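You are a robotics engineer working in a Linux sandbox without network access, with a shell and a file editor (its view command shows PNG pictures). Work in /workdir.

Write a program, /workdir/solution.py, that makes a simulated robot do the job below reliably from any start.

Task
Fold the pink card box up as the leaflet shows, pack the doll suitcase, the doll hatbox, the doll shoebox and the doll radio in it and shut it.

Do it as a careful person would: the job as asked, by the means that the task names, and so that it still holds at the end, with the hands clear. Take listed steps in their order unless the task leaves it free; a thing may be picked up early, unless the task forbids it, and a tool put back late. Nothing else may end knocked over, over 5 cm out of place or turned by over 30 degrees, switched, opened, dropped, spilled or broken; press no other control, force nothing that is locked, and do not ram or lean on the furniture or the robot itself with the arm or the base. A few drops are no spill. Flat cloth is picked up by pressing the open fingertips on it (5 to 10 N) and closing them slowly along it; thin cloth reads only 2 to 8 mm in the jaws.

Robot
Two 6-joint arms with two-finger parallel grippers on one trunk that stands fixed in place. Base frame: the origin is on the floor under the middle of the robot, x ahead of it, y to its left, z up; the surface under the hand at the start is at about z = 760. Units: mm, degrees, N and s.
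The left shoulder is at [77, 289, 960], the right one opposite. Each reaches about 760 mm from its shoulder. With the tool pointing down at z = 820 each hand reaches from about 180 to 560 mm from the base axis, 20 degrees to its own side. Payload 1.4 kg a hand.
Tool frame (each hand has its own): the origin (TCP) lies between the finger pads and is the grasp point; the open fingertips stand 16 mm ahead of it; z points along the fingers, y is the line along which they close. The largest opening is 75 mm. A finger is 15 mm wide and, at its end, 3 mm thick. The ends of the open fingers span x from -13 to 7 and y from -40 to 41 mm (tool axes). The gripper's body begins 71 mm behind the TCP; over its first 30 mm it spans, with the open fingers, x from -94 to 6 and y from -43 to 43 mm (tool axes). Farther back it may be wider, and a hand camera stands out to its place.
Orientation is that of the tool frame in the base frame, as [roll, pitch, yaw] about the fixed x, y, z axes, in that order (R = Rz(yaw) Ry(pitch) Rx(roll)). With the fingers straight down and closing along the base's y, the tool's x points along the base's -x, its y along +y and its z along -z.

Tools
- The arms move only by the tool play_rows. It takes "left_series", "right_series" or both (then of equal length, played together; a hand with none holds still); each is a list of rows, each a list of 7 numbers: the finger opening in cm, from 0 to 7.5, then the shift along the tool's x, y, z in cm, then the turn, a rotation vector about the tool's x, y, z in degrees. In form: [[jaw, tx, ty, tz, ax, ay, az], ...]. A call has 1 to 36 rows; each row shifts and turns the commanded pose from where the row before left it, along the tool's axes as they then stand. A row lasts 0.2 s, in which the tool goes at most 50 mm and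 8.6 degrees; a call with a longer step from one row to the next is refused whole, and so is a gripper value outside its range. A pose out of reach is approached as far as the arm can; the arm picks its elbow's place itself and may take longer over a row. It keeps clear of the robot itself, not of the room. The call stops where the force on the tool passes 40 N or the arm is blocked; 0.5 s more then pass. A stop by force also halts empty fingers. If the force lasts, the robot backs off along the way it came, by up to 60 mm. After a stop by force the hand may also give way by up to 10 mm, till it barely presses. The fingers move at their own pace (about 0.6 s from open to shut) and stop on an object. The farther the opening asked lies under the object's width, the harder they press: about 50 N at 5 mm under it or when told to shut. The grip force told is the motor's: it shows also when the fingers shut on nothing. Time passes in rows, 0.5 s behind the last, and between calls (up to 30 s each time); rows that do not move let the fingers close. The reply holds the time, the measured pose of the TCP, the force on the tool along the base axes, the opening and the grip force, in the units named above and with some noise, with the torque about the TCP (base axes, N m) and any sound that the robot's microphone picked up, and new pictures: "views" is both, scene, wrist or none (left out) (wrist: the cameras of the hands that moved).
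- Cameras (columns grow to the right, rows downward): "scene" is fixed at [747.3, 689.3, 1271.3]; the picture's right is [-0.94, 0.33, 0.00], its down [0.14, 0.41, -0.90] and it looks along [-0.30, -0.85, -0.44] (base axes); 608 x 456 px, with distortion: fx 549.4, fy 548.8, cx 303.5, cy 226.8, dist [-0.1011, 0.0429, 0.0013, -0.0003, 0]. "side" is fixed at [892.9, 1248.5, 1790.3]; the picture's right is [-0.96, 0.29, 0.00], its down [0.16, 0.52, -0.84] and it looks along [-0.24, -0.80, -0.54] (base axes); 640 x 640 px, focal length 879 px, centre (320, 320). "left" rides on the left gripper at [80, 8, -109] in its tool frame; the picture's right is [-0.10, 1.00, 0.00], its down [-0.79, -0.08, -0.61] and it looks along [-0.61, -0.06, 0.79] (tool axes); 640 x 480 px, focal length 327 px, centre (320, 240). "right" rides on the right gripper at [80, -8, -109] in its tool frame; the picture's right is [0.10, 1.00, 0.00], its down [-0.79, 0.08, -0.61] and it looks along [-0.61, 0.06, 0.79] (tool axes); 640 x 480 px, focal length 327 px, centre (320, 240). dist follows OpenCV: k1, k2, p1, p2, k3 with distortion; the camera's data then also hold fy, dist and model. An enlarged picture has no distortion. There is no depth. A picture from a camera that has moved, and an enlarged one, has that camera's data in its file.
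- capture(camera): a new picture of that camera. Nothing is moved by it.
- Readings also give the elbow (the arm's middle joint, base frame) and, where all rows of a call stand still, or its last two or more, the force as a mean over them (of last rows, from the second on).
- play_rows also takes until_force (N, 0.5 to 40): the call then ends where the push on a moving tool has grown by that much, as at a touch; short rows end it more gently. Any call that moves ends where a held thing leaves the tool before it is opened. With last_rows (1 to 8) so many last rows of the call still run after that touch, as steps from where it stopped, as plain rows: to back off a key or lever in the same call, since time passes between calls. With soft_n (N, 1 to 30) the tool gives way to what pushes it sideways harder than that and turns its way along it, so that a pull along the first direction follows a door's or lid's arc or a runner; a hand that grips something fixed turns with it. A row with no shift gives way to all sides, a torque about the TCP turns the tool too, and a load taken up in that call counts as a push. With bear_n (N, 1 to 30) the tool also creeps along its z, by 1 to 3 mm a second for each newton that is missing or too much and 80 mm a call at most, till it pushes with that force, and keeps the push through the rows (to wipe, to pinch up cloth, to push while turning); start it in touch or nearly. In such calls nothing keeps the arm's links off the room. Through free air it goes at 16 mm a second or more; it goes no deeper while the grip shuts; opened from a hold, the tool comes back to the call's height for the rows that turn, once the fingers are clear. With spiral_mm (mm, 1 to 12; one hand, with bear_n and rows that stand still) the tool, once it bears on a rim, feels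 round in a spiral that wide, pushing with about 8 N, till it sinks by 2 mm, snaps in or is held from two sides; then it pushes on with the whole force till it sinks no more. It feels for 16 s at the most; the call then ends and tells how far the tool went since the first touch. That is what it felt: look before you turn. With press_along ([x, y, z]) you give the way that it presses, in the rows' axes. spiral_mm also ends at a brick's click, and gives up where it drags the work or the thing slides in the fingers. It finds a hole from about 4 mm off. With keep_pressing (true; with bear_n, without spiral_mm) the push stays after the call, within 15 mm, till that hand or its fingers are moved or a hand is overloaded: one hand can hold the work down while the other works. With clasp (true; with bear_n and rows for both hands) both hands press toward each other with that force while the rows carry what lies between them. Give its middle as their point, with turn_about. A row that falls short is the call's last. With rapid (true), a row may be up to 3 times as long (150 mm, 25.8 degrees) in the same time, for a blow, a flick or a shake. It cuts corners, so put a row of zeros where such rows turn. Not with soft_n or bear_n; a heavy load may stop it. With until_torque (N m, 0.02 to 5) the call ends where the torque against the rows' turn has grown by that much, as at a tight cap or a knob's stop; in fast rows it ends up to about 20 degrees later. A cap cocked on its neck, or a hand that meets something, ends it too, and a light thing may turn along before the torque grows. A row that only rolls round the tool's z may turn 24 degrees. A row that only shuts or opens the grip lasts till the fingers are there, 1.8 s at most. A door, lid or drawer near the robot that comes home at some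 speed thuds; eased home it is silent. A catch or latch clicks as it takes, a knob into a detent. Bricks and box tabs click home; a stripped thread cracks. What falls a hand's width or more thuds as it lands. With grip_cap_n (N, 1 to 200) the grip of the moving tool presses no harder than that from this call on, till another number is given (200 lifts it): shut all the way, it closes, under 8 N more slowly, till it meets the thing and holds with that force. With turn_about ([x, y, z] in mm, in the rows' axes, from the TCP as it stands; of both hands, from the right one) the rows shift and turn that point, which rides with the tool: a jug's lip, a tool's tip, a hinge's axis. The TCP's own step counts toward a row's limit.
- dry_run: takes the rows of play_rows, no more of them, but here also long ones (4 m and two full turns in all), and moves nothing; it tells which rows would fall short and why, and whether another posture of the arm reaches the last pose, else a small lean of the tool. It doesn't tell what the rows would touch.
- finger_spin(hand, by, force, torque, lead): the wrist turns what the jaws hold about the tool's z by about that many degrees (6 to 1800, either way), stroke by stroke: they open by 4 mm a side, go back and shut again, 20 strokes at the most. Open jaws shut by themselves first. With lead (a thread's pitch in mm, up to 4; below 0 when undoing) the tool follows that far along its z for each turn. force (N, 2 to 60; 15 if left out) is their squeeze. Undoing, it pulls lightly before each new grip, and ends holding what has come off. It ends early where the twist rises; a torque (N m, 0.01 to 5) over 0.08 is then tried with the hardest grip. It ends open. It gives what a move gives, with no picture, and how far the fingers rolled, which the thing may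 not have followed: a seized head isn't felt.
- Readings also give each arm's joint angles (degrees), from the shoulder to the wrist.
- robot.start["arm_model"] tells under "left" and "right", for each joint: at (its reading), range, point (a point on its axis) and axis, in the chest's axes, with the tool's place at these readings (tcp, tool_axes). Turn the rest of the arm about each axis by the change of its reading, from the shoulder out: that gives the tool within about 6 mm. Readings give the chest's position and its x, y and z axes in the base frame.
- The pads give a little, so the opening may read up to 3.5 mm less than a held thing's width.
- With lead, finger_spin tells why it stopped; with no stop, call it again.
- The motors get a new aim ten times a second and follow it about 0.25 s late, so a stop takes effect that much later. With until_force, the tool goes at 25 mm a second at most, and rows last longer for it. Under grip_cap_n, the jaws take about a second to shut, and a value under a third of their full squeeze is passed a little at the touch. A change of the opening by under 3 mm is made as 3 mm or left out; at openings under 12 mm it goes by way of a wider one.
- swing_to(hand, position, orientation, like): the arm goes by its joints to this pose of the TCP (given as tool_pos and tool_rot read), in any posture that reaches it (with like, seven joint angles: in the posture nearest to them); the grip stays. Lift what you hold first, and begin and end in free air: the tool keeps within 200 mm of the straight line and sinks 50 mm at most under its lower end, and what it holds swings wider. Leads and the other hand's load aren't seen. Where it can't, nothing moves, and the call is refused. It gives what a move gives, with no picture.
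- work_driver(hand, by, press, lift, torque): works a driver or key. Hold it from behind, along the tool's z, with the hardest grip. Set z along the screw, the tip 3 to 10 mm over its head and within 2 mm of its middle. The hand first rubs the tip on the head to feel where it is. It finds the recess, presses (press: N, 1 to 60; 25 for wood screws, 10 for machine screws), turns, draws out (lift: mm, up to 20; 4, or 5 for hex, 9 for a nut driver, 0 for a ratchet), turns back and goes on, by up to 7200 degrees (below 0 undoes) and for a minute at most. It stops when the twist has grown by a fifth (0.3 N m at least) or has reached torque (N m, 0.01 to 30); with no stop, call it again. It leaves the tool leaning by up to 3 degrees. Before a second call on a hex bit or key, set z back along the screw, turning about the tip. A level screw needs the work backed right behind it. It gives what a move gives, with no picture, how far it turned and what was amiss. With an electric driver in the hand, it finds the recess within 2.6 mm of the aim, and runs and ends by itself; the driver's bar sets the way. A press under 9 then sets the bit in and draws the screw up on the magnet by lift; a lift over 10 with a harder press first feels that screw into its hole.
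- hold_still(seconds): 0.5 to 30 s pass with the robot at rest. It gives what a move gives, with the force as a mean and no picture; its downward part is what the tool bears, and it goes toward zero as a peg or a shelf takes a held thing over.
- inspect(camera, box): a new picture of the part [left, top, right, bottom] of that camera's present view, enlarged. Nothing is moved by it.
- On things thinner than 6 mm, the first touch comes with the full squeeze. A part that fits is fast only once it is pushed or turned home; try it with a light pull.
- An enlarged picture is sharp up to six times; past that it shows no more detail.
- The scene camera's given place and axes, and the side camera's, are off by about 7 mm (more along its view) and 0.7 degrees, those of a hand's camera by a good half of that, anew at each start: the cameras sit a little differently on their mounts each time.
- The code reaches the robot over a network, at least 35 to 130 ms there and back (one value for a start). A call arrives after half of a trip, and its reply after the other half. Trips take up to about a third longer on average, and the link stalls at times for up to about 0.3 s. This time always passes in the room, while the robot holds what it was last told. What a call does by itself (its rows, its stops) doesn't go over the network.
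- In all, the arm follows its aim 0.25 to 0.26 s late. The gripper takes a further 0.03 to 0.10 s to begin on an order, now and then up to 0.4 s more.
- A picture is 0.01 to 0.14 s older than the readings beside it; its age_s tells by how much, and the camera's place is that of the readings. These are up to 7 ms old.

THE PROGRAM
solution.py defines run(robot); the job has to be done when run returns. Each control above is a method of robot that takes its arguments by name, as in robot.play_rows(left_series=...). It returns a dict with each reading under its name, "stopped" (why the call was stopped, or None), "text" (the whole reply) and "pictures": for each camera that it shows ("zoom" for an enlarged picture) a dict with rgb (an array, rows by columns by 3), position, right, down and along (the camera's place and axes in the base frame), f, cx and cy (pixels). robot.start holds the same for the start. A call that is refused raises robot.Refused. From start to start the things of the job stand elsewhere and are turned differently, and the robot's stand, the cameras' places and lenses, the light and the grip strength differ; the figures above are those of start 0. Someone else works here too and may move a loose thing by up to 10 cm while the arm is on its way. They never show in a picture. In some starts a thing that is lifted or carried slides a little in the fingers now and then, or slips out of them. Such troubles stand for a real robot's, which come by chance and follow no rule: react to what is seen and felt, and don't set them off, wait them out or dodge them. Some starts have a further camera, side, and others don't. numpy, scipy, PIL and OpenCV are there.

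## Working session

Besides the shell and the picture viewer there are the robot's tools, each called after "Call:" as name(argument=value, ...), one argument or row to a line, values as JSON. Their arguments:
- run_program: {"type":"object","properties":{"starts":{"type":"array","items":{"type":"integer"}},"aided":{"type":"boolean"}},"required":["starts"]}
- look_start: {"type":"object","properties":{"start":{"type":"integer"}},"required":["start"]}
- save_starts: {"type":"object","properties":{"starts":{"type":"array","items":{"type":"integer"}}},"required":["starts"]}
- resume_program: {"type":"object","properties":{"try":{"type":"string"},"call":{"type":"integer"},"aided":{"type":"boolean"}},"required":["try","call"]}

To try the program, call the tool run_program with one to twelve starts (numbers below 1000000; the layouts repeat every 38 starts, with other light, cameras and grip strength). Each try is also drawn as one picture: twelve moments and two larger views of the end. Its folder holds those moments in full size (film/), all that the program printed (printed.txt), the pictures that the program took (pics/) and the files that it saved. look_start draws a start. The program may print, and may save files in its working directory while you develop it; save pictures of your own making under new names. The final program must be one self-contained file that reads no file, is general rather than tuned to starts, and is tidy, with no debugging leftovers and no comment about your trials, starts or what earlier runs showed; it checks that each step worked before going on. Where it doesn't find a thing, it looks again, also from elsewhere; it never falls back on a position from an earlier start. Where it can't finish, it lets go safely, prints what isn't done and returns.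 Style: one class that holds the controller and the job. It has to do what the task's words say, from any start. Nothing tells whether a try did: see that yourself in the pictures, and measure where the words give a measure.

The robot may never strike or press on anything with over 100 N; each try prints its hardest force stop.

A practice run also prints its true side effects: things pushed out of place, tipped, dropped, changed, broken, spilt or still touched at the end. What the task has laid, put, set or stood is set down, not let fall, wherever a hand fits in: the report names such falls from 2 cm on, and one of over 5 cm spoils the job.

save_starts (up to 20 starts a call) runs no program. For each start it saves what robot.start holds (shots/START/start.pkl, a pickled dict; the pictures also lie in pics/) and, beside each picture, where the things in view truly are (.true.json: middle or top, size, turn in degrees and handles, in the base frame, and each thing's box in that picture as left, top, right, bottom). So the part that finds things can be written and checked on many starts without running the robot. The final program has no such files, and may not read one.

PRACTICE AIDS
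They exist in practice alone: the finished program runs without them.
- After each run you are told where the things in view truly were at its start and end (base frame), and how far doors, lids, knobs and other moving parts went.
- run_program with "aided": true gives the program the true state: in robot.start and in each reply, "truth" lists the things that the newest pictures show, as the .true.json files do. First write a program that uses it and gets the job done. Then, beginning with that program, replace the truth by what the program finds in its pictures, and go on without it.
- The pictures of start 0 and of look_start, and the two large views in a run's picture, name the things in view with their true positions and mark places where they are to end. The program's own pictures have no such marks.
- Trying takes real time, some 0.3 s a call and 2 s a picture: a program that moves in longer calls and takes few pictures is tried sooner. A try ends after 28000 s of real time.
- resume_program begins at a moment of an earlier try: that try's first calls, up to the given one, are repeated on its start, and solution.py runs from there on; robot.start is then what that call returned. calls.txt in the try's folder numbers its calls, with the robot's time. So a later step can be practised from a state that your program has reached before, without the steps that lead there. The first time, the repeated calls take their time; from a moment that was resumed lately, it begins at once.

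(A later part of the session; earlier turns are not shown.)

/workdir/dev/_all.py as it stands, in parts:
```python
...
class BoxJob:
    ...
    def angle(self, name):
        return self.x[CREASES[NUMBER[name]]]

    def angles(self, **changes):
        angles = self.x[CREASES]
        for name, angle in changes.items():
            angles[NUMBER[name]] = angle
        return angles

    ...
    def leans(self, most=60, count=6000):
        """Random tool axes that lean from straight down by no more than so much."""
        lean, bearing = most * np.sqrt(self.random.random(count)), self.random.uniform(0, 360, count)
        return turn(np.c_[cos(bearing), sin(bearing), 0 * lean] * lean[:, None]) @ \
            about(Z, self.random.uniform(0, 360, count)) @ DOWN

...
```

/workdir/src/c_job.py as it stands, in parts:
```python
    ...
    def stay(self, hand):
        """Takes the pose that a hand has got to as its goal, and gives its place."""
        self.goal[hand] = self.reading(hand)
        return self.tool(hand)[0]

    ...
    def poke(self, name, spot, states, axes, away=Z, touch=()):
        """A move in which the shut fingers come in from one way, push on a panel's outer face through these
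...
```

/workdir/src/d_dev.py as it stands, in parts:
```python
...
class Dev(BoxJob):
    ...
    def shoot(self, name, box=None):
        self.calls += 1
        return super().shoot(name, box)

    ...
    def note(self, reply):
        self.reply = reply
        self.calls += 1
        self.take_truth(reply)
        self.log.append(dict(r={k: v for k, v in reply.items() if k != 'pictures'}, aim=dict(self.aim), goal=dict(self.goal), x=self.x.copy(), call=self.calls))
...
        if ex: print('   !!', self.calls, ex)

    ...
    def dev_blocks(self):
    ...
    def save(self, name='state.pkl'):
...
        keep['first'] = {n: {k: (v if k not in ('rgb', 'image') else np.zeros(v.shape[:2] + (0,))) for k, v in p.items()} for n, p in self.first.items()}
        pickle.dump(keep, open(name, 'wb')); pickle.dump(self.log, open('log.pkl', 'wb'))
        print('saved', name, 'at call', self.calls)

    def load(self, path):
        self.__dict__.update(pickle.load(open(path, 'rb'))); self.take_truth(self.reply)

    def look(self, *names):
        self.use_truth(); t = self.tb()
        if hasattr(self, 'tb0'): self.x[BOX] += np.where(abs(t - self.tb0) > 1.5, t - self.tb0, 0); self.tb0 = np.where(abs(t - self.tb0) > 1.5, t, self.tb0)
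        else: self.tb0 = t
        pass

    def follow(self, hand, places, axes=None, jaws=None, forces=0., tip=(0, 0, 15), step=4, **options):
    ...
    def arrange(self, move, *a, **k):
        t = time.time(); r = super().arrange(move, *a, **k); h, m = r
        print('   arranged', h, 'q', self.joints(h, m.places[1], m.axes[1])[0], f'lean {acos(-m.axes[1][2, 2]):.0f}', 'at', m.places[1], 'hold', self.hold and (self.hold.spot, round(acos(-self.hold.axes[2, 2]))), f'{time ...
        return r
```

```bash
cd /workdir; cat src/c_job.py; cat src/d_dev.py; cat src/e4.py src/e5.py src/e6.py src/mk.sh
```

```text
    # ------------------------------------------------------------ choosing poses

    def options(self, hand, move, count):
        """The best of a move's variants that this hand can do: their numbers, joint readings and merits."""
        q, room = self.joints(hand, move.places, move.axes)
        room = room.min(1)
        merit = move.merit + .3 * np.minimum(room, 18)
        keep = np.argsort(self.random.normal(size=len(room)) * 2 - merit)
        keep = keep[room[keep] > 5][:4 * count]
        for k, (jaw, angles) in enumerate(zip(move.jaws, move.angles)):
            if len(keep):
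                gaps = self.gaps(hand, q[keep, k], jaw, angles, skip=('arm', *move.skip))
                slack = np.min([gap for name, gap in gaps.items() if name not in move.touch], 0)
                merit[keep] = np.minimum(merit[keep], move.merit[keep] + .3 * np.minimum(room[keep], 18) + .5 * (slack - 8))
                keep = keep[(slack > 1.5) & (np.min(list(gaps.values()), 0) > -3)]
        keep = keep[np.argsort(-merit[keep])][:count]
        return keep, q[keep], merit[keep]

    def holds(self, hand, move, panels, near):
        """Ways for a hand to pin the box down with its shut fingers while the other does a move."""
        axes = self.leans(50, 4000)
        spots = np.c_[self.random.uniform([-97, -173], [97, 254], (len(axes), 2)), np.full(len(axes), 3.)]
        tips = foremost(axes, -Z) + np.outer(-2 * np.sign(axes[:, 2, 1]), Y)
        merit = -.1 * acos(-axes[:, 2, 2]) - .02 * np.linalg.norm(spots[:, :2] - near, axis=1)
        if self.hold and self.hold.hand == hand:
            axes[0], spots[0], tips[0], merit[0] = self.hold.axes, self.hold.spot, self.hold.tip, 6
        on = np.min([outside(name, spots) for name in panels], 0) < -10
        angles = move.angles[::max(1, len(move.angles) // 4)]
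        places = (spots - apply(axes, tips))[on, None] + np.outer([30] + [0] * len(angles), Z)
        return SimpleNamespace(places=places, axes=axes[on, None], jaws=[0] * (len(angles) + 1), angles=[self.angles(), *angles],
                               merit=merit[on], touch=('table', *panels), skip=(), spot=spots[on], tip=tips[on])

    def arrange(self, move, panels=(), near=(0, 0), press=0., hands=SIDE):
        """Chooses a hand and a variant for a move, pins the box with the other hand if panels are named for
        that, and brings the hand to the move's first pose."""
        move.axes = np.broadcast_to(move.axes, move.places.shape + (3,))
        choices = []
        for hand in hands:
            numbers, q, merit = self.options(hand, move, 24)
            if len(numbers) and panels:
                hold = self.holds(OTHER[hand], move, panels, near)
                held, held_q, held_merit = self.options(OTHER[hand], hold, 60)
                if len(held):
                    apart = np.min([self.apart(hand, q[:, None, k], move.jaws[k], held_q[:, 1], 0)
                                    for k in range(0, len(move.jaws), 2)], 0)
                    both = np.where(apart > 5, merit[:, None] + held_merit + .2 * np.minimum(apart, 30), -np.inf)
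                    i, j = np.unravel_index(both.argmax(), both.shape)
                    choices.append((both[i, j], hand, numbers[i], q[i], SimpleNamespace(
                        hand=OTHER[hand], axes=hold.axes[held[j], 0], spot=hold.spot[held[j]], tip=hold.tip[held[j]])))
            elif len(numbers):
                choices.append((merit[0], hand, numbers[0], q[0], None))
        merit, hand, number, q, hold = max(choices, key=lambda choice: choice[0], default=(-np.inf,) * 5)
        if merit == -np.inf:
            raise Trouble('no pose of the arms reaches the place')
        if hold:
            self.pin(hold, press)
        else:
            self.unpin()
            if self.apart(hand, q, 75, self.reading(OTHER[hand]), 75).min() < 25:
                self.park(OTHER[hand])
        self.travel(hand, q[0], move.jaws[0])
        return hand, SimpleNamespace(jaws=np.array(move.jaws, float), **{
            name: value[number] for name, value in vars(move).items()
            if isinstance(value, np.ndarray) and len(value) == len(move.merit)})

    def park(self, hand):
        self.travel(hand, np.array([-25 if hand == 'left' else -10, -5, 95, 70, 90, 0.]), margin=20)

    def pin(self, hold, press):
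        """Presses the box on the table with a force."""
        hand, place = hold.hand, hold.spot - hold.axes @ hold.tip
        if not (self.hold and self.hold.hand == hand and np.array_equal(self.hold.spot, hold.spot)):
            self.unpin()
            above = self.joints(hand, place + 30 * Z, hold.axes)[0]
            if self.apart(hand, above, 0, self.reading(OTHER[hand]), 75) < 40:
                self.park(OTHER[hand])
            self.travel(hand, above, 0)
            self.follow(hand, [place + 8 * Z, place - Z], hold.axes, forces=[0 * Z, -2 * Z], tip=hold.tip, step=6)
        self.hold = hold
        if np.linalg.norm(self.force[hand] - press) > 1:
            self.follow(hand, self.tool(hand, self.goal[hand])[0], forces=press, tip=hold.tip)

    def unpin(self):
        if self.hold:
            hand, place = self.hold.hand, self.tool(self.hold.hand, self.goal[self.hold.hand])[0]
            self.follow(hand, [place, place + 35 * Z], tip=self.hold.tip, step=9)
            self.hold = None

    def stay(self, hand):
        """Takes the pose that a hand has got to as its goal, and gives its place."""
        self.goal[hand] = self.reading(hand)
        return self.tool(hand)[0]

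    # ------------------------------------------------------------ folding

    def upright(self, across, lean, pitch=35, count=1500):
        """Tool axes whose fingers close along a level direction and lean toward it, and the finger on that side."""
        side = self.random.choice([-1., 1.], count)
        y = np.outer(side, across)
        pitches = self.random.uniform(-pitch, pitch, count)
        axes = about(np.cross(Z, across), self.random.uniform(*lean, count)) @ about(across, pitches) @ \
            np.stack([np.cross(y, -Z), y, 0 * y - Z], -1)
        return axes, side, -.1 * abs(pitches)

    def edge_stroke(self, name, length, along, angles, depths, jaws):
        """A move in which the outer finger's pad follows the free edge of a panel that rises from the table."""
        _, point, axis, *_ = PANELS[name]
        out, angles = np.cross(Z, axis), np.array(angles, float)
        axes, side, merit = self.upright(out, (4, 8))
        jaws = np.r_[jaws[0], jaws[0], jaws]
        tips = foremost(axes, -Z)[:, None] + np.multiply.outer(np.outer(side, jaws / 2), Y)
        shift = self.random.uniform(*along, len(axes))
        radial, normal = (np.outer(f(angles), out) + np.outer(g(angles), Z) for f, g in ((cos, sin), (sin, lambda a: -cos(a))))
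        path = point + 1.5 * normal + radial * np.where(angles < 82, length, length - 11)[:, None] \
            - np.outer(depths, Z + .1 * out)
        path = np.r_[[path[0] * [1, 1, 0] + 4 * out + 30 * Z, path[0] * [1, 1, 0] + 4 * out], path]
        places = path + np.outer(shift, abs(axis))[:, None] - apply(axes[:, None], tips)
        return SimpleNamespace(places=places, axes=axes[:, None], jaws=jaws, tip=tips[:, 0],
                               angles=[self.angles()] * 2 + [self.angles(**{name: a}) for a in angles],
                               merit=merit - .03 * abs(shift - np.mean(along)), touch=('table', PANELS[name][0], 'base'),
                               skip=[other for other in NAMES if name in carriers(other)])

    def break_crease(self, name, length, along, panels, near, force, top=32):
        """Lifts a panel that lies flat by the friction of a fingertip on its edge, so that it stays a little ajar."""
        out, angles = np.cross(Z, PANELS[name][2]), np.linspace(0, top, 5)
        hand, move = self.arrange(self.edge_stroke(name, length, along, angles, [0] * 5, [30] * 5), panels, near,
                                  .35 * force * out - min(28, 2.4 * force) * Z)
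        self.follow(hand, move.places[1] - 1.5 * Z, move.axes[1], tip=move.tip)
        self.follow(hand, self.stay(hand), forces=-force * out - 2 * Z, tip=move.tip)
        arc = move.places[3:] - move.places[2] + self.stay(hand)
        slopes = .8 * angles[1:] - 20
        forces = force * (np.outer(-cos(slopes), out) - np.outer(sin(slopes), Z))
        self.follow(hand, arc, forces=forces, tip=move.tip)
        self.follow(hand, self.stay(hand) + np.outer([0, 1], 10 * out + 15 * Z), tip=move.tip, step=9)

    def side_stroke(self, name, spot, out, angles, jaw=75.):
        """A move in which the outer finger's pad rides on the flank of a panel that rises from the table."""
        axes, side, merit = self.upright(out, (6, 9), 12)
        tip = foremost(axes, -Z) + np.outer(side * jaw / 2, Y)
        states = [self.angles(**{name: a}) for a in angles]
        path = [turns[NUMBER[name]] @ [*spot, 0] + shifts[NUMBER[name]] for turns, shifts in map(panel_frames, states)]
        path = np.array([path[0] + 5 * out + 30 * Z, path[0] + 5 * out, *path])
        return SimpleNamespace(places=path - apply(axes, tip)[:, None], axes=axes[:, None], jaws=[jaw] * len(path), tip=tip,
                               angles=[self.angles()] * 2 + states, merit=merit, touch=('table',),
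                               skip=[other for other in NAMES if name in carriers(other)])

    def lift_by_flank(self, name, spot, out, panels, near, force, top):
        hand, move = self.arrange(self.side_stroke(name, spot, out, np.linspace(0, top, 6)), panels, near,
                                  .35 * force * out - 26 * Z)
        self.follow(hand, move.places[1] - 1.5 * Z, move.axes[1], tip=move.tip)
        self.follow(hand, self.stay(hand), forces=-force * out - 3 * Z, tip=move.tip)
        arc = move.places[2:] - move.places[2] + self.stay(hand)
        self.follow(hand, arc[1:], forces=-force * out + 3 * unit(np.diff(arc, axis=0)), tip=move.tip, step=6)
        self.follow(hand, self.stay(hand) + np.outer([0, 1], 15 * out), tip=move.tip, step=9)

    def fold_over(self, name, length, along, panels, near, force, top):
        """Pushes a panel that is ajar up and over, and lets it come back."""
        out = np.cross(Z, PANELS[name][2])
        angles = np.r_[np.linspace(min(max(self.angle(name), 4), 60), 78, 6), np.linspace(90, top, 5)]
        depths = np.where(angles < 82, np.minimum(length * sin(angles), 7 + angles / 10), 0)
        move = self.edge_stroke(name, length, along, angles, depths, np.interp(angles, [45, 90], [60, 30]))
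        hand, move = self.arrange(move, panels, near, -min(28, 2.8 * force) * Z)
        self.follow(hand, move.places[1] - Z, move.axes[1], tip=move.tip)
        forces = force * (np.outer(np.interp(angles, [0, 45, 80, 180], [-1, -1, -.5, -.3]), out)
                          + np.outer(np.interp(angles, [0, 15, 40, 90, 150], [0, .25, .25, 0, -.9]), Z))
        self.follow(hand, move.places[2:], jaws=move.jaws[2:], forces=forces, tip=move.tip)
        self.follow(hand, [*move.places[-2:7:-1], move.places[8] + 18 * out, move.places[8] + 18 * out + 30 * Z], tip=move.tip, step=7)

    def poke(self, name, spot, states, axes, away=Z, touch=()):
        """A move in which the shut fingers come in from one way, push on a panel's outer face through these
        states of the creases, and leave again."""
        balls = hand_balls(0)
        fingers = balls[(balls[:, 3] == 0) & (balls[:, 2] > -30) & (abs(balls[:, 1]) > 1), :3] - TIP
        places, depths = [], []
        for angles in states:
            turns, shift = (part[NUMBER[name]] for part in panel_frames(angles))
            flat = fingers @ np.swapaxes(axes, 1, 2) @ turns + [*spot, 0]
            depths.append(np.where(outside(name, flat) < 0, flat[..., 2], 0).max(1) + 7 * (not places))
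            places.append(turns @ [*spot, 0] + shift - np.outer(depths[-1], turns[:, 2]) - axes @ TIP)
        places = np.stack([places[0] + 40 * away, *places, places[-1] + 45 * away], 1)
        return SimpleNamespace(places=places, axes=axes[:, None], jaws=[0] * (len(states) + 2), touch=touch,
                               angles=[states[0], *states, states[-1]], skip=(name,),
                               merit=-.06 * acos(-axes[:, 2, 2]) - .2 * np.max(depths[1:], 0))

    def fold_ear(self, name, top):
        """Swings an ear in, and on toward its side, so that it springs back to about square."""
        wall, start = PANELS[name][0], self.angle(name)
        swings = [*np.linspace(start + 15, top, 7), top - 25]
        states = [self.angles()] + [self.angles(**{name: a, wall: min(90, self.angle(wall) + 13 * cos(a))}) for a in swings]
        spot = np.sign(PANELS[name][3][0]) * [124, 110]
        hand, move = self.arrange(self.poke(name, spot, states, self.leans(45, 2500), touch=(wall,)),
                                  ('base', 'front', 'back'), (0, 0), -10 * Z)
        self.follow(hand, move.places[1:-2], move.axes[1], step=6)
        self.follow(hand, move.places[-2:], step=9)

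    def roll_front(self):
        """Stands the front wall up, rolls its top and the inner wall over the ears and pinches the tabs home."""
        axes, side, merit = self.upright(-Y, (-3, 1), 30)
        start = min(self.angle('front') + .5 * (self.angle('top') + self.angle('inner')), 50)
        keys = []
        for a in np.linspace(start, 85, 6):
            edge = np.array([-71.5 - 101.4 * cos(a), 1.5 + 101.4 * sin(a)])
            keys.append((edge[0] - 6, max(edge[1] - 12, 2), 0, 10 * cos(a), a, 0, 0, 5 - a / 30, 2 * cos(a)))
        for a in (15, 40, 65, 90):
            keys.append((-73.5 + 42 * sin(a), 51 + 42 * cos(a), 55 * a / 90, 0, 90, a, 0, 5 * cos(a), -5 * sin(a)))
        for a, behind in ((20, -84), (40, -78), (60, -74), (75, -73), (90, -73)):
            y = -64.6 + 33 * cos(a) + 1.5 * sin(a)
            keys.append((y, 49.5 - 33 * sin(a) + 1.5 * cos(a), y - behind, 0, 90, 90, a, 0, -6 * cos(a)))
        y, z, *rest = keys[0]
        keys = np.array([(y - 6, z + 35, *rest), (y - 6, z, *rest)] + keys + [(-55, 18, 28, 0, 90, 90, 90, 0, 0), (-55, 75, 28, 0, 90, 90, 90, 0, 0)])
        axes = about(X, keys[:, 3]) @ axes[:, None]
        tips = foremost(axes[:, -1], -Z)[:, None] - np.multiply.outer(np.outer(side, keys[:, 2] / 2), Y)
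        shift = self.random.uniform(-20, 20, len(axes))
        places = np.c_[0 * keys[:, 0], keys[:, :2]] + np.outer(shift, X)[:, None] - apply(axes, tips)
        move = SimpleNamespace(places=places, axes=axes, jaws=keys[:, 2], merit=merit - .05 * abs(shift), touch=('table',),
                               angles=[self.angles(front=a, top=b, inner=c) for a, b, c in keys[:, 4:7]],
                               skip=('front', 'top', 'inner'))
        hand, move = self.arrange(move, ('base', 'back'), (0, 20), -20 * Z)
        forces = np.c_[0 * keys[:, 0], keys[:, 7:]]
        self.follow(hand, move.places[1], move.axes[1], step=7)
        for a, b in ((2, 6), (6, 8), (8, 10), (10, 12), (12, 14), (14, 16), (16, 17), (17, 19)):
            self.follow(hand, move.places[a:b], move.axes[a:b], move.jaws[a:b], forces[a:b], step=5)


import pickle, time, os
np.set_printoptions(precision=1, suppress=True, linewidth=220)
TRUE = {'front': 'front wall', 'top': 'wall top', 'inner': 'inner wall', 'back': 'back wall', 'lid': 'lid', 'flap': 'lid flap',
        'sideR': 'right side', 'sideL': 'left side', 'earR': 'right front ear', 'earL': 'left front ear',
        'rearR': 'right back ear', 'rearL': 'left back ear', 'wingR': 'right lid wing', 'wingL': 'left lid wing'}


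T0 = time.time()


class Dev(BoxJob):
    def moved(self):
        t = self.tb(); old = getattr(self, 'tb1', t * 0); self.tb1 = t
        return f'box {t}' if abs(t - old).max() > 1.5 else ''

    def __init__(self, robot):
        self.log, self.tr, self.calls = [], {}, 0
        super().__init__(robot)
        self.take_truth(robot.start)

    def shoot(self, name, box=None):
        self.calls += 1
        return super().shoot(name, box)

    def take_truth(self, reply):
        self.fresh = {t['name'].replace('pink card box', '').strip(): t for t in reply.get('truth', [])}
        self.tr.update(self.fresh)

    def note(self, reply):
        self.reply = reply
        self.calls += 1
        self.take_truth(reply)
        self.log.append(dict(r={k: v for k, v in reply.items() if k != 'pictures'}, aim=dict(self.aim), goal=dict(self.goal), x=self.x.copy(), call=self.calls))
        ex = [l for l in reply['text'].split('\n') if l and not l.startswith(('t:', 'left_', 'right_', 'chest')) and 'joints allow' not in l]
        if ex: print('   !!', self.calls, ex)

    def ta(self, *names):
        return ' '.join(f"{n}={self.tr[TRUE[n]]['now']:.0f}{'' if TRUE[n] in self.fresh else '?'}" for n in (names or TRUE) if TRUE[n] in self.tr and (names or self.changed(n)))

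    def changed(self, n):
        d = self.__dict__.setdefault('shown', {}); a = self.tr[TRUE[n]]['now']
        if abs(a - d.get(n, 0)) < .9: return False
        d[n] = a; return True

    def tb(self):
        t = self.tr['']; return np.array([*t['centre'][:2], t['yaw']])

    def use_truth(self, box=False):
        for n, m in TRUE.items():
            if m in self.tr: self.x[CREASES[NUMBER[n]]] = self.tr[m]['now']
        if box: self.x[BOX] = self.tb()

    def dev_blocks(self):
        axes, origin = self.box_frame()
        def block(lo, hi):
            lo, hi = np.array(lo, float), np.array(hi, float); return axes, origin + axes @ (lo + hi) / 2, (hi - lo) / 2
        self.blocks = {'swing': block((260, -20, 0), (500, 300, 215)), 'leaflet': block((-200, 320, 0), (200, 500, 260)),
                       'tray': block((-500, -300, 0), (-175, 300, 25)),
                       'beam': (np.eye(3), np.array([30, 0, 805.]), np.array([151, 435, 60.])),
                       'post': (np.eye(3), np.array([20, 0, 1200.]), np.array([40, 30, 400.]))}

    def status(self, hand, tag='', tip=(0, 0, 15), names=()):
        p, R = self.tool(hand); g, G = self.tool(hand, self.goal[hand])
        F = self.box_frame()[0].T @ np.array(self.reply[hand + '_contact_force'])
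        print(f'{self.calls:3d} {tag} tip', p + R @ tip, 'err', p + R @ tip - g - G @ tip, 'F', F, 'w', self.opening(hand), self.ta(*names), self.moved(), f"t={self.reply['t']:.0f}/{time.time() - T0:.0f}")

    def zoom(self, name, point, size):
        pic = self.develop(name, self.robot.start['pictures'][name]) if not hasattr(self, 'first') else self.first[name]
        axes, eye = self.camera(pic, self.x); c = (np.array(point, float) - eye) @ axes; u = project(pic, c); r = size / 2 * pic['f'] / c[2]
        H, W = pic['rgb'].shape[:2]; u = np.clip(u, [r, .75 * r], [W - r, H - .75 * r])
        return self.shoot(name, [u[0] - r, u[1] - .75 * r, u[0] + r, u[1] + .75 * r])

    def tipzoom(self, hand, tip, r=60):
        axes, place = self.mount(hand, self.x); u = project(self.first[hand], (np.array(tip, float) - place) @ axes)
        return self.shoot(hand, [u[0] - r, u[1] - .75 * r, u[0] + r, u[1] + .75 * r])

    def begin(self):
        self.x[BOX] = self.tb(); self.forget(BOX, [.4, .4, .3]); self.dev_blocks()
        self.first = {n: self.develop(n, p) for n, p in self.reply['pictures'].items()}
        for n in ('scene', 'side'):
            if n in self.first: self.study(self.first[n], 5)

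    def study(self, picture, tries=1):
        t = time.time(); m = super().study(picture, tries)
        if m is not None: print('   study', picture['name'], len(m['sought']), (abs(m['misses']) < .7).sum(), 'play', self.x[PLAY] / PLAY_SPREAD, f'{time.time() - t:.2f}s')
        else: print('   study failed')
        return m

    def save(self, name='state.pkl'):
        keep = {k: getattr(self, k) for k in ('x', 'P', 'aim', 'goal', 'jaw', 'drag', 'blocks', 'calls', 'tr', 'force', 'hold', 'tb0') if hasattr(self, k)}
        keep['first'] = {n: {k: (v if k not in ('rgb', 'image') else np.zeros(v.shape[:2] + (0,))) for k, v in p.items()} for n, p in self.first.items()}
        pickle.dump(keep, open(name, 'wb')); pickle.dump(self.log, open('log.pkl', 'wb'))
        print('saved', name, 'at call', self.calls)

    def load(self, path):
        self.__dict__.update(pickle.load(open(path, 'rb'))); self.take_truth(self.reply)

    def look(self, *names):
        self.use_truth(); t = self.tb()
        if hasattr(self, 'tb0'): self.x[BOX] += np.where(abs(t - self.tb0) > 1.5, t - self.tb0, 0); self.tb0 = np.where(abs(t - self.tb0) > 1.5, t, self.tb0)
        else: self.tb0 = t
        pass

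    def follow(self, hand, places, axes=None, jaws=None, forces=0., tip=(0, 0, 15), step=4, **options):
        import inspect
        places = np.reshape(places, (-1, 3))
        if getattr(self, 'split', False) and len(places) > 1 and inspect.stack()[1].function in self.split:
            n = len(places)
            for i in range(n):
                r = BoxJob.follow(self, hand, places[i], None if axes is None else np.broadcast_to(axes, (n, 3, 3))[i], None if jaws is None else np.broadcast_to(jaws, n)[i], np.broadcast_to(forces, (n, 3))[i], tip, step, **options)
                self.status(hand, f'  key {i}', tip)
            return r
        r = super().follow(hand, places, axes, jaws, forces, tip, step, **options)
        who = inspect.stack()[1].function
        if who not in ('pin', 'unpin'): self.status(hand, hand[0] + ' ' + who, tip)
        if not r: self.save('fail.pkl'); raise Trouble('stopped')
        return r

    def arrange(self, move, *a, **k):
        t = time.time(); r = super().arrange(move, *a, **k); h, m = r
        print('   arranged', h, 'q', self.joints(h, m.places[1], m.axes[1])[0], f'lean {acos(-m.axes[1][2, 2]):.0f}', 'at', m.places[1], 'hold', self.hold and (self.hold.spot, round(acos(-self.hold.axes[2, 2]))), f'{time.time() - t:.0f}s')
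        return r


def run(robot):
    c = Dev(robot); c.load('/workdir/runs/020_start25/end.pkl'); c.use_truth()
    h = 'right'; w = 30; y = 10; s = -1; lean = 6
    R = about(Y, lean) @ np.array([np.cross(s * X, -Z), s * X, -Z]).T
    tip = np.array([.75, s * w / 2, 15.5])
    at = lambda p: np.array(p, float) - R @ tip
    def st(t):
        c.status(h, t, tip, ('sideR',)); print('       pull', inverse(h, *c.aim[h])[0] - c.reading(h))
    def spot(a):
        d = np.array([cos(a), 0, sin(a)]); n = np.array([sin(a), 0, -cos(a)]); o = np.array([96.5, y, 1.5])
        return o + 1.5 * n + (48 * d + min(12, 1.5 + 48 * sin(a), 6 + a / 10) * R[:, 2] if a < 82 else 37 * d)
    c.play(h, c.line(h, at([152, y, 30]), R)); c.play(h, c.line(h, at([149, y, 0]), step=4)); st('down')
    A = np.arange(9, 91, 3.); G = c.joints(h, at([spot(a) for a in A]), R)[0]
    F = np.array([[-np.interp(a, [9, 15, 40, 70], [4, 8, 8, 4]), 0, np.interp(a, [9, 15, 40, 90], [0, 3, 3, 0])] for a in A])
    for k in range(0, len(A), 7):
        c.play(h, G[k:k + 7], extra=c.push(h, G[k:k + 7], F[k:k + 7])); st(f'to {A[k:k + 7][-1]}')
    c.note(robot.hold_still(seconds=30)); st('held')
    c.note(robot.hold_still(seconds=30)); st('held')
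    A = np.arange(90, 30, -8); c.play(h, c.joints(h, at([spot(a) + [(90 - a) * .2, 0, 0] for a in A]), R)[0]); st('released')
    now = 45
    for top in (130, 160, 175):
        A = np.arange(now, top + .1, 5); G = c.joints(h, at([spot(a) for a in A]), R)[0]
        c.play(h, G, extra=c.push(h, G, [[-4 * sin(a), 0, 4 * cos(a)] for a in A])); st(f'to {top}')
        A = np.arange(top, 55, -8); c.play(h, c.joints(h, at([spot(a) + [(top - a) * .1, 0, 0] for a in A]), R)[0]); st('released')
        now = 60
    c.play(h, c.line(h, at([140, y, 70]), R)); c.note(robot.hold_still(seconds=20)); st('wait')
    c.shoot(h); c.shoot('scene'); c.shoot('left')
    c.save('end.pkl')


def run(robot):
    c = Dev(robot); c.load('/workdir/runs/024_start25/front.pkl'); c.dev_blocks(); c.look()
    out = about(Z, 2) @ -X; force = 9
    hand, move = c.arrange(c.side_stroke('front', (-91.2, -162), out, [0, 2, 5, 10, 16, 24, 32, 42]), ('base',), (0, -40), .35 * force * out - 26 * Z)
    print(move.axes[0], move.tip)
    c.follow(hand, move.places[1] - 1.5 * Z, move.axes[1], tip=move.tip)
    c.follow(hand, c.stay(hand), forces=-force * out - 3 * Z, tip=move.tip)
    arc = move.places[2:] - move.places[2] + c.stay(hand)
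    c.tipzoom(hand, move.tip, 40)
    for i, p in enumerate(arc[1:]):
        c.follow(hand, p, forces=-force * out + min(2, i) * Z, tip=move.tip, step=6)
        if i in (1, 3): c.tipzoom(hand, move.tip, 40)
        if c.tool(hand)[0][0] > p[0] + 12: break
    c.save()


def run(robot):
    import re
    c = Dev(robot); c.x[BOX] = 0; c.blocks = {'beam': (np.eye(3), np.array([30, 0, 825.]), np.array([135, 420, 25.]))}
    h = 'right'; out = []
    def row(a, b): return [7.5, *map(float, a[1].T @ (b[0] - a[0]) / 10), *map(float, turn_of(a[1].T @ b[1]))]
    for y, z, yaw, jaw in [(-100, 780, 0, 75), (-100, 780, 90, 75), (-100, 780, -60, 75), (-100, 820, 0, 75), (-100, 820, 90, 75), (-100, 780, 140, 75), (-180, 780, 30, 75), (-180, 790, 100, 75), (-180, 790, -30, 75), (-300, 780, 0, 75), (-300, 780, 90, 75), (-300, 780, -90, 75), (-30, 780, 60, 75), (-30, 780, 150, 75), (-100, 880, 90, 75)]:
        R = about(Z, yaw) @ DOWN
        P = [c.aim[h], (np.array([330., y, 900]), R), (np.array([330., y, z]), R), (np.array([110., y, z]), R)]
        t = time.time(); r = robot.dry_run(right_series=[row(a, b) for a, b in zip(P[:-1], P[1:])])
        m = re.search(r'row 3: ([^;]*); short by ([\d.]+)', r['text'])
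        if not m or 'row 2' in r['text'] or 'row 1' in r['text']: print(y, z, yaw, r['text'][:200]); continue
        p = P[-1][0] + float(m[2]) * X; q, room = inverse(h, p, R)
        print(y, z, yaw, m[1], 'x', p[0], 'gap', c.gaps(h, q, jaw)['beam'].round(1), 'q', q, f'{time.time() - t:.1f}s')
    print(r)
#!/bin/bash
cd /workdir/src; cat a_geom.py b_core.py $( [ -f c_job.py ] && echo c_job.py ) d_dev.py "$@" > /workdir/solution.py; python -c "import ast;ast.parse(open('/workdir/solution.py').read())"
```

```bash
cd /workdir; ls runs/029_start25/* | head -40; cat runs/029_start25/printed.txt | tail -40; ls runs/024_start25/film; ls pics shots/25 shots/25/pics start0/pics
```

```text
runs/029_start25/calls.txt
runs/029_start25/film.png
runs/029_start25/log.pkl
runs/029_start25/printed.txt
runs/029_start25/solution.py
runs/029_start25/state.pkl

runs/029_start25/film:
00_277s.png
01_277s.png
02_277s.png
03_292s.png
04_292s.png
05_292s.png
06_292s.png
07_292s.png
08_292s.png
09_295s.png
10_295s.png
11_295s.png

runs/029_start25/pics:
129_zoom.json
129_zoom.png
132_zoom.json
132_zoom.png
   arranged left q [ 43.4  34.2 107.   28.4  80.   12.4] lean 12 at [ -61.8 -156.8   21.9] hold (array([ 6.5, 10.4,  3. ]), 11) 16s
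[[ 0.1 -1.   0.1]
 [-1.  -0.   0.2]
 [-0.1 -0.2 -1. ]] [ 6.5 37.5 15.5]
 94 l run tip [ -95.3 -161.9   -0.5] err [0.9 0.3 1. ] F [ 0.9 -0.   2.9] w 74.5 sideR=69 sideL=66 earR=81 earL=77 rearR=-1 box [ 398. -118. -125.] t=292/33
 95 l run tip [ -87.9 -163.1   -0.2] err [ 7.3 -1.2  0.3] F [-6.3 -0.5  1.3] w 75.1   t=293/36
 97 l run tip [ -87.4 -163.6    2.9] err [ 0.5 -0.4 -0.1] F [-7.  -0.6 -2.5] w 75.1 front=2  t=294/39
 98 l run tip [ -45.1 -157.1   15.2] err [42.8  5.8  7.5] F [ 0.   0.5 -1.1] w 74.5 front=0  t=295/41
saved state.pkl at call 99
00_78s.png
01_92s.png
02_105s.png
03_114s.png
04_131s.png
05_150s.png
06_172s.png
07_193s.png
08_217s.png
09_232s.png
10_264s.png
11_283s.png
pics:

shots/25:
pics
start.pkl

shots/25/pics:
000_left.json
000_left.png
000_left.true.json
000_right.json
000_right.png
000_right.true.json
000_scene.json
000_scene.png
000_scene.true.json
000_side.json
000_side.png
000_side.true.json

start0/pics:
000_left.json
000_left.png
000_right.json
000_right.png
000_scene.json
000_scene.png
000_side.json
000_side.png
```

View /workdir/runs/029_start25/pics/129_zoom.png

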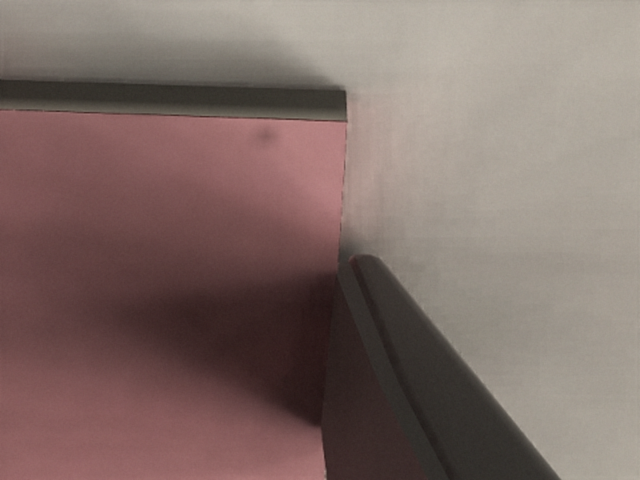

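View /workdir/runs/029_start25/pics/132_zoom.png

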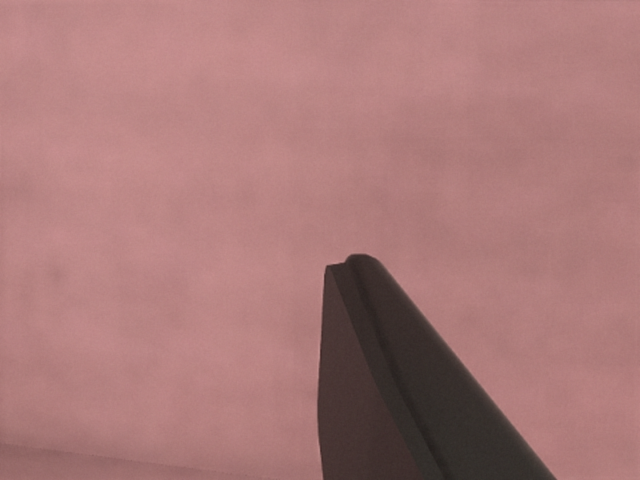

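View /workdir/runs/029_start25/film/07_292s.png

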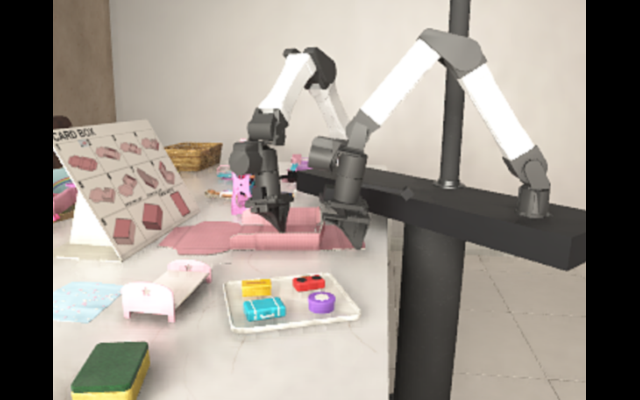

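```bash
cd /workdir/src; cat > e7.py <<'EOF'


def run(robot):
    c = Dev(robot); c.load('/workdir/runs/024_start25/sides.pkl'); c.dev_blocks(); c.look()
    name = 'sideR'
    states = [c.angles(**{name: a}) for a in (c.angle(name), 85, 100, 115, 130, 140)]
    hand, move = c.arrange(c.poke(name, (136, 0), states, c.leans(25, 2500), touch=('base',)), ('base', 'front', 'back', 'lid'), (0, 0), -15 * Z)
    c.follow(hand, move.places[1:-1], move.axes[1], step=6)
    p = move.places[-2]
    for f, d in ((8, 3), (16, 7), (24, 10), (32, 14)):
        c.follow(hand, p - d * Z - .5 * d * X, forces=-f * Z)
    c.shoot(hand)
    c.follow(hand, [c.stay(hand), p, *move.places[-3:0:-1], move.places[1] + 12 * X, move.places[0] + 12 * X], step=7)
    c.note(robot.hold_still(seconds=3)); c.shoot('scene'); c.follow(hand, move.places[0] + 14 * X)
    c.save()
EOF
./mk.sh e7.py; cat ../runs/024_start25/calls.txt | sed -n 66,74p | cut -c1-150
```

```text
66 192.5 s play_rows
67 196.8 s play_rows
68 199.1 s play_rows
69 205.7 s play_rows
70 209.6 s play_rows
71 213.8 s play_rows
72 216.8 s play_rows
73 218.3 s play_rows
74 220.1 s play_rows
```

Call:
resume_program(
  try="024_start25",
  call=70,
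  aided=true,
)

```text
start 25: the program ran to its end; ended at 247 s after 16 calls; force stops 0; side effects: gift is still touched; picture: runs/030_start25/film.png
truly, at the start (base frame, mm): pink card box middle [397.0, -119.0, 761.0], turned -125.0 degrees; doll suitcase middle [655.0, 205.0, 773.0], turned 163.0 degrees; pink card box inside top [399.0, -120.0, 763.0], turned -125.0 degrees; doll hatbox middle [569.0, 235.0, 773.0], turned 159.0 degrees; doll shoebox middle [624.0, 125.0, 773.0], turned 152.0 degrees; doll radio middle [539.0, 158.0, 772.0], turned 165.0 degrees; pink card box inner wall middle [275.0, -32.0, 761.0], turned to 0.0 degrees (shut 90.0, open 0.0); pink card box wall top middle [297.0, -48.0, 761.0], turned to -0.0 degrees (shut 90.0, open 0.0); pink card box front wall middle [319.0, -64.0, 761.0], turned to -0.0 degrees (shut 90.0, open 0.0); pink card box right front ear middle [248.0, -161.0, 761.0], turned to -0.0 degrees (shut 90.0, open 0.0); pink card box right side middle [328.0, -217.0, 761.0], turned to 0.0 degrees (shut 90.0, open 0.0); pink card box left front ear middle [387.0, 36.0, 761.0], turned to -0.0 degrees (shut 90.0, open 0.0); pink card box left side middle [467.0, -20.0, 761.0], turned to 0.0 degrees (shut 90.0, open 0.0); pink card box back wall middle [476.0, -174.0, 761.0], turned to -0.0 degrees (shut 90.0, open 0.0); pink card box right back ear middle [406.0, -272.0, 761.0], turned to 0.0 degrees (shut 90.0, open 0.0); small white tray middle [597.0, 180.0, 765.0], turned 159.0 degrees
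truly, at the end (base frame, mm): pink card box middle [398.0, -118.0, 761.0], turned -125.0 degrees; doll suitcase middle [655.0, 205.0, 773.0], turned 163.0 degrees; pink card box inside top [399.0, -119.0, 763.0], turned -125.0 degrees; doll hatbox middle [569.0, 235.0, 773.0], turned 159.0 degrees; doll shoebox middle [624.0, 125.0, 773.0], turned 152.0 degrees; doll radio middle [539.0, 158.0, 772.0], turned 165.0 degrees; pink card box left side middle [457.0, -33.0, 784.0], turned to 71.6 degrees (shut 90.0, open 0.0); pink card box right side middle [342.0, -198.0, 786.0], turned to 89.3 degrees (shut 90.0, open 0.0); pink card box front wall middle [319.0, -63.0, 762.0], turned to 0.0 degrees (shut 90.0, open 0.0); pink card box left front ear middle [378.0, 23.0, 784.0], turned to -0.8 degrees (shut 90.0, open 0.0); pink card box wall top middle [297.0, -48.0, 762.0], turned to -0.0 degrees (shut 90.0, open 0.0); pink card box right back ear middle [406.0, -263.0, 785.0], turned to -38.1 degrees (shut 90.0, open 0.0); pink card box right front ear middle [257.0, -160.0, 785.0], turned to -38.1 degrees (shut 90.0, open 0.0); pink card box inner wall middle [275.0, -32.0, 762.0], turned to -0.0 degrees (shut 90.0, open 0.0); pink card box back wall middle [476.0, -173.0, 762.0], turned to 0.0 degrees (shut 90.0, open 0.0); pink card box left back ear middle [536.0, -87.0, 784.0], turned to -0.8 degrees (shut 90.0, open 0.0)
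truly, parts that move: pink card box inner wall turns from 90 (shut) to 0 (open) degrees: 0 at the start, 0 to 0 on the way, -0 at the end; pink card box wall top turns from 90 (shut) to 0 (open) degrees: -0 at the start, -0 to -0 on the way, -0 at the end; pink card box front wall turns from 90 (shut) to 0 (open) degrees: -0 at the start, -0 to 0.1 on the way, 0 at the end; pink card box right front ear turns from 90 (shut) to 0 (open) degrees: -0 at the start, -71 to -0 on the way, -38.1 at the end; pink card box right side turns from 90 (shut) to 0 (open) degrees: 0 at the start, 0 to 159.9 on the way, 89.3 at the end; pink card box left front ear turns from 90 (shut) to 0 (open) degrees: -0 at the start, -5.6 to 0.1 on the way, -0.8 at the end; pink card box left side turns from 90 (shut) to 0 (open) degrees: 0 at the start, 0 to 137.7 on the way, 71.6 at the end; pink card box back wall turns from 90 (shut) to 0 (open) degrees: -0 at the start, -0 to -0 on the way, 0 at the end
   arranged right q [  5.2  22.3 121.5  38.1  81.2  39.5] lean 7 at [126.3   2.   48.3] hold (array([-33.5, -27.7,   3. ]), 21) 21s
 77 r run tip [75.6 -0.6 32.5] err [ 7.3 -1.3  2.8] F [ 2.9 -1.2  0.9] w 0.0 sideR=127 sideL=72 earR=-1 rearR=-1 box [ 398. -118. -125.] t=230/63
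 78 r run tip [78.4  0.3 22.9] err [11.6 -0.5 -3.8] F [ 0.7 -0.3  5.8] w 0.0 sideR=135  t=231/65
 79 r run tip [78.2  1.2 20.4] err [13.4  0.4 -2.3] F [ 2.  -1.1 14.4] w 0.0 sideR=139 earR=-8 rearR=-8  t=232/67
 80 r run tip [76.5  1.6 17.4] err [13.2  0.8 -2.3] F [ 2.3 -1.3 24.9] w 0.0 sideR=145 earR=-22 rearR=-22  t=234/68
 81 r run tip [75.8  0.8 10.4] err [14.5  0.  -5.3] F [ 0.5 -1.2 30.4] w 0.0 sideR=155 earR=-55 rearR=-55  t=235/71
 83 r run tip [138.7   1.1  74.6] err [0.9 0.3 1.2] F [-0.  -0.9 -0.9] w 0.0 sideR=89 earR=-38 rearR=-38  t=242/86
 86 r run tip [141.    2.4  74.6] err [1.2 1.6 1.2] F [-2.2  1.2  0.1] w 0.0   t=246/96
saved state.pkl at call 86
```

```bash
cd /workdir; for r in 003_start5 004_start10 005_start10 006_start10 007_start5; do echo $r; ls runs/$r/pics | grep png | tr '\n' ' '; ls runs/$r | tr '\n' ' '; echo; done; cat dev/mont.py
```

```text
003_start5
000_left.png 000_right.png 000_scene.png 000_side.png 001_zoom.png 002_zoom.png 003_zoom.png 004_zoom.png 005_zoom.png 006_zoom.png 007_zoom.png calls.txt film film.png pics printed.txt solution.py z0.png z1.png z2.png z3.png z4.png z5.png z6.png 
004_start10
000_left.png 000_right.png 000_scene.png 000_side.png film film.png pics printed.txt solution.py 
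005_start10
000_left.png 000_right.png 000_scene.png 000_side.png 001_right.png 005_right.png 007_zoom.png 008_right.png 009_zoom.png 012_right.png 013_zoom.png 014_right.png 015_zoom.png 018_right.png 019_zoom.png 020_right.png 021_zoom.png calls.txt film film.png pics printed.txt solution.py 
006_start10
000_left.png 000_right.png 000_scene.png 000_side.png 004_left.png 016_right.png 025_zoom.png 036_zoom.png 045_zoom.png 046_right.png calls.txt film film.png pics printed.txt solution.py 
007_start5
000_left.png 000_right.png 000_scene.png 000_side.png 002_zoom.png 003_zoom.png 004_zoom.png 005_zoom.png 006_zoom.png 007_zoom.png 008_zoom.png 009_zoom.png 010_zoom.png 011_zoom.png 012_zoom.png 013_zoom.png 014_zoom.png 015_zoom.png 016_zoom.png 017_zoom.png 018_right.png 020_zoom.png calls.txt film film.png pics printed.txt solution.py 
import sys
from util import *
run=sys.argv[1]; pat=sys.argv[2] if len(sys.argv)>2 else ''; n=int(sys.argv[3]) if len(sys.argv)>3 else 3; sc=float(sys.argv[4]) if len(sys.argv)>4 else 1
import re
d=glob.glob(f'/workdir/runs/{run}_*')[0]
fs=[f for f in sorted(glob.glob(d+'/pics/*.png'),key=lambda f:(int(f.split('/')[-1].split('_')[0]),f)) if re.search(pat,f.split('/')[-1]) and not f.split('/')[-1].startswith('000')]
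ims=[]
for f in fs:
    im=cv2.resize(np.array(Image.open(f).convert('RGB')),None,fx=sc,fy=sc,interpolation=cv2.INTER_AREA); cv2.putText(im,f.split('/')[-1][:-4],(3,15),0,.5,(0,255,0),1); ims.append(im)
print(len(ims)); montage(ims,n,'/workdir/m1.png')
```

```bash
cd /workdir/dev; python mont.py 005 zoom 3 0.8; python - <<'EOF'
import pickle,json
t=json.load(open('/workdir/shots/25/pics/000_side.true.json'))
for x in (t if isinstance(t,list) else t.get('things',t)): 
    if 'lid' in x['name'] or x['name'] in('pink card box','pink card box inside'): print(x)
print([x['name'] for x in t])
EOF
```

```text
6
{'name': 'pink card box', 'centre': [397.0, -119.0, 761.0], 'size': [193.0, 143.0, 3.0], 'yaw': -125.0, 'tilt': 0, 'foot_top_z': [760.0, 763.0], 'box': [287, 309, 412, 385]}
{'name': 'pink card box inside', 'top': [399.0, -120.0, 763.0], 'size': [166.0, 106.0], 'yaw': -125.0}Traceback (most recent call last):
  File "<stdin>", line 5, in <module>
TypeError: string indices must be integers, not 'str'
```

View /workdir/m1.png

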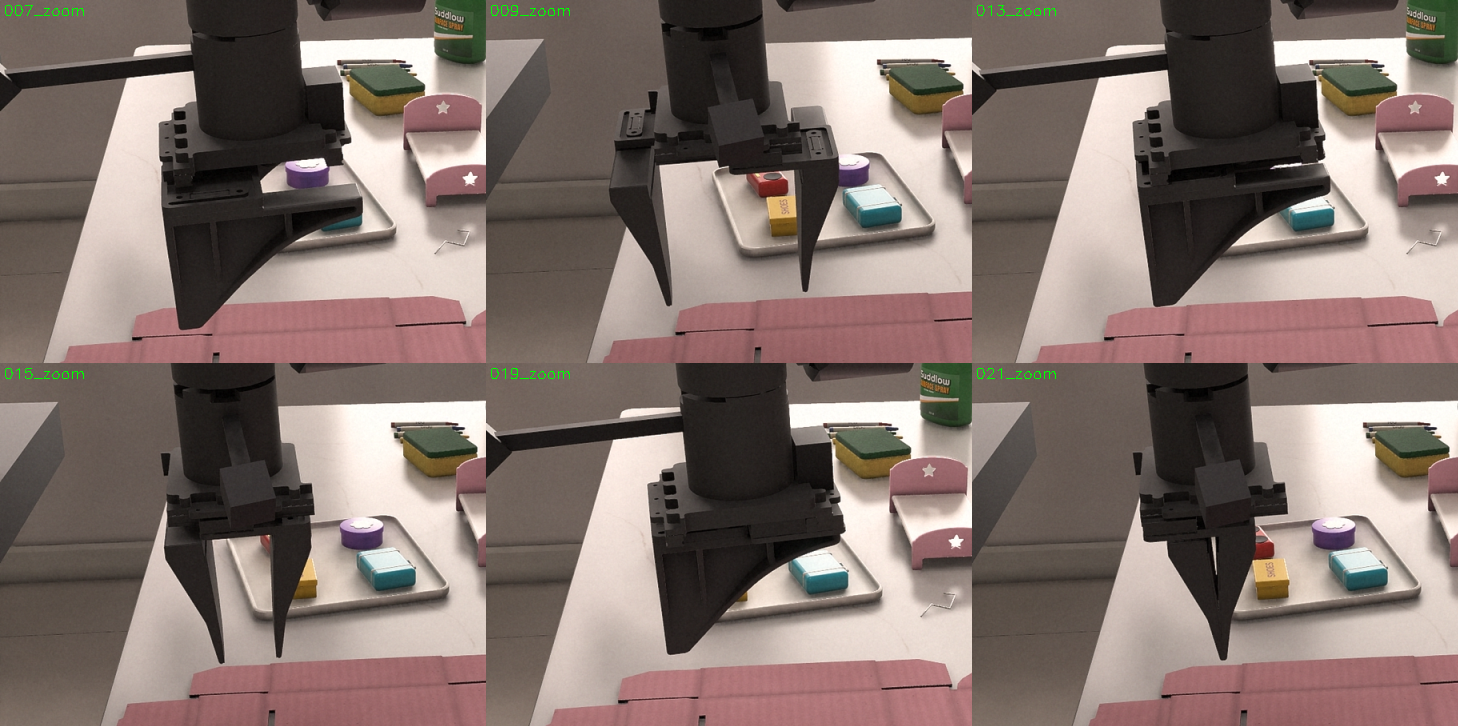

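```bash
cd /workdir/dev; python mont.py 007 '0(0[2-9]|1[0-3])_zoom' 4 0.6
```

```text
12
```

View /workdir/m1.png

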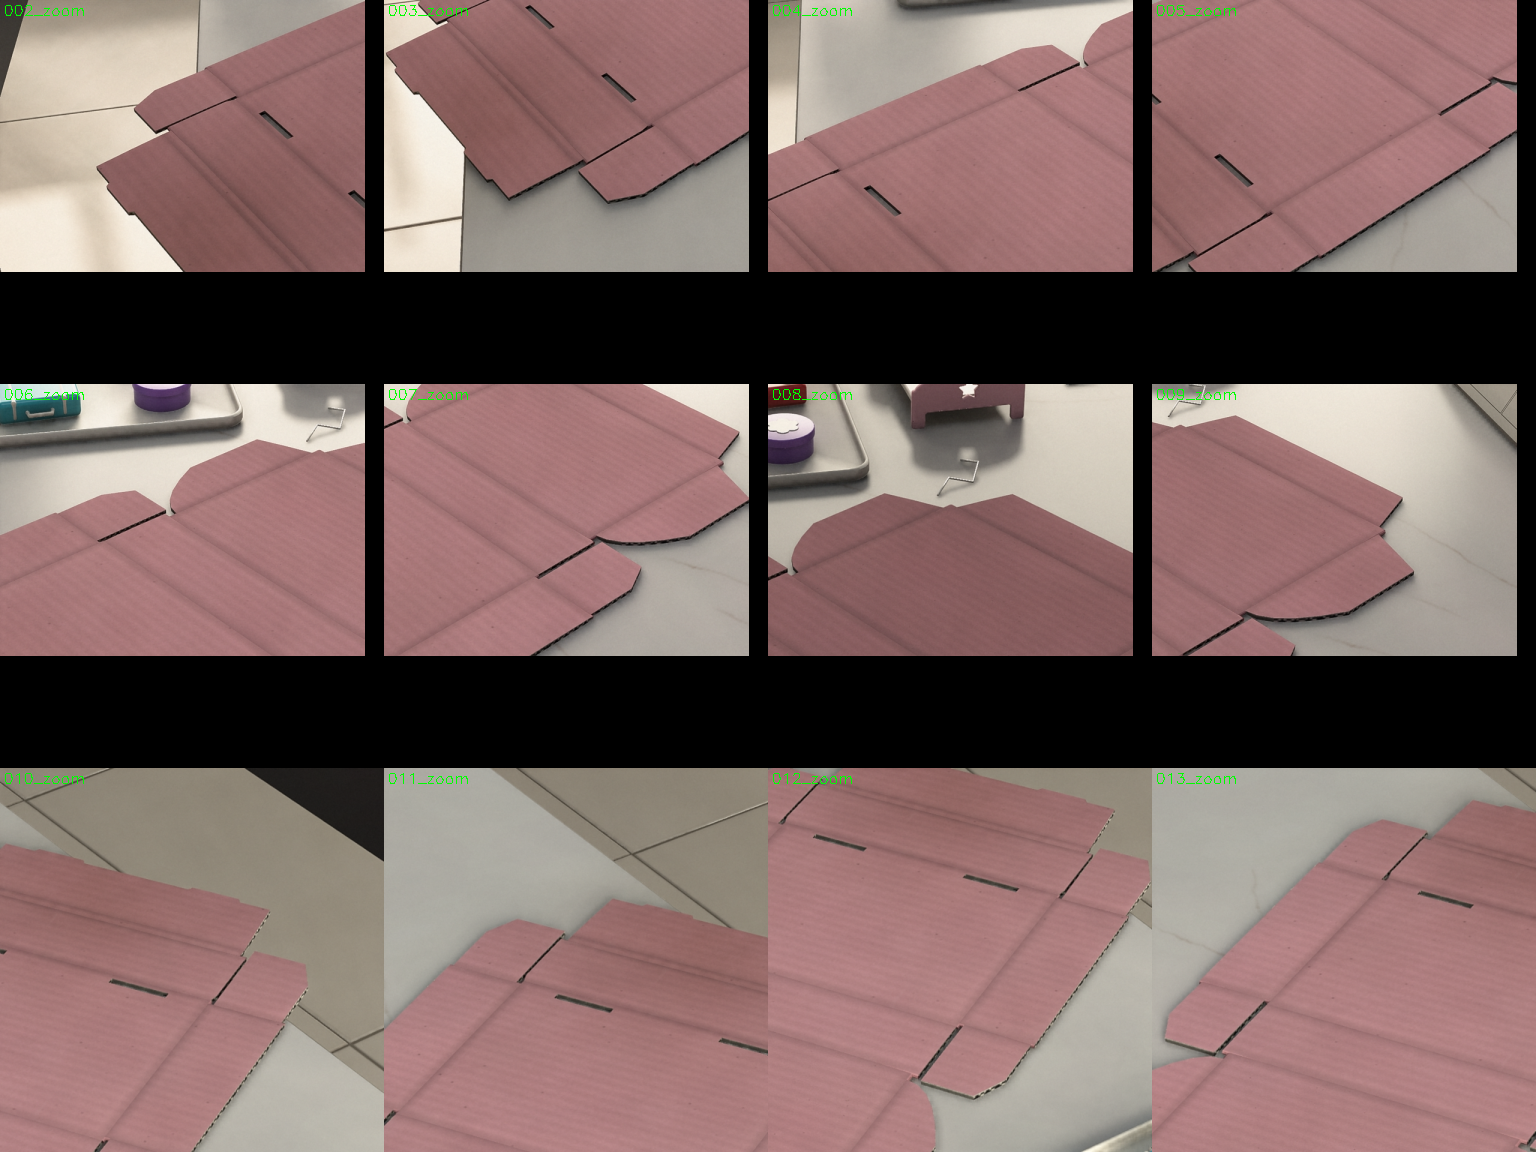

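```bash
cd /workdir/dev; python mont.py 006 'zoom' 3 0.8
```

```text
3
```

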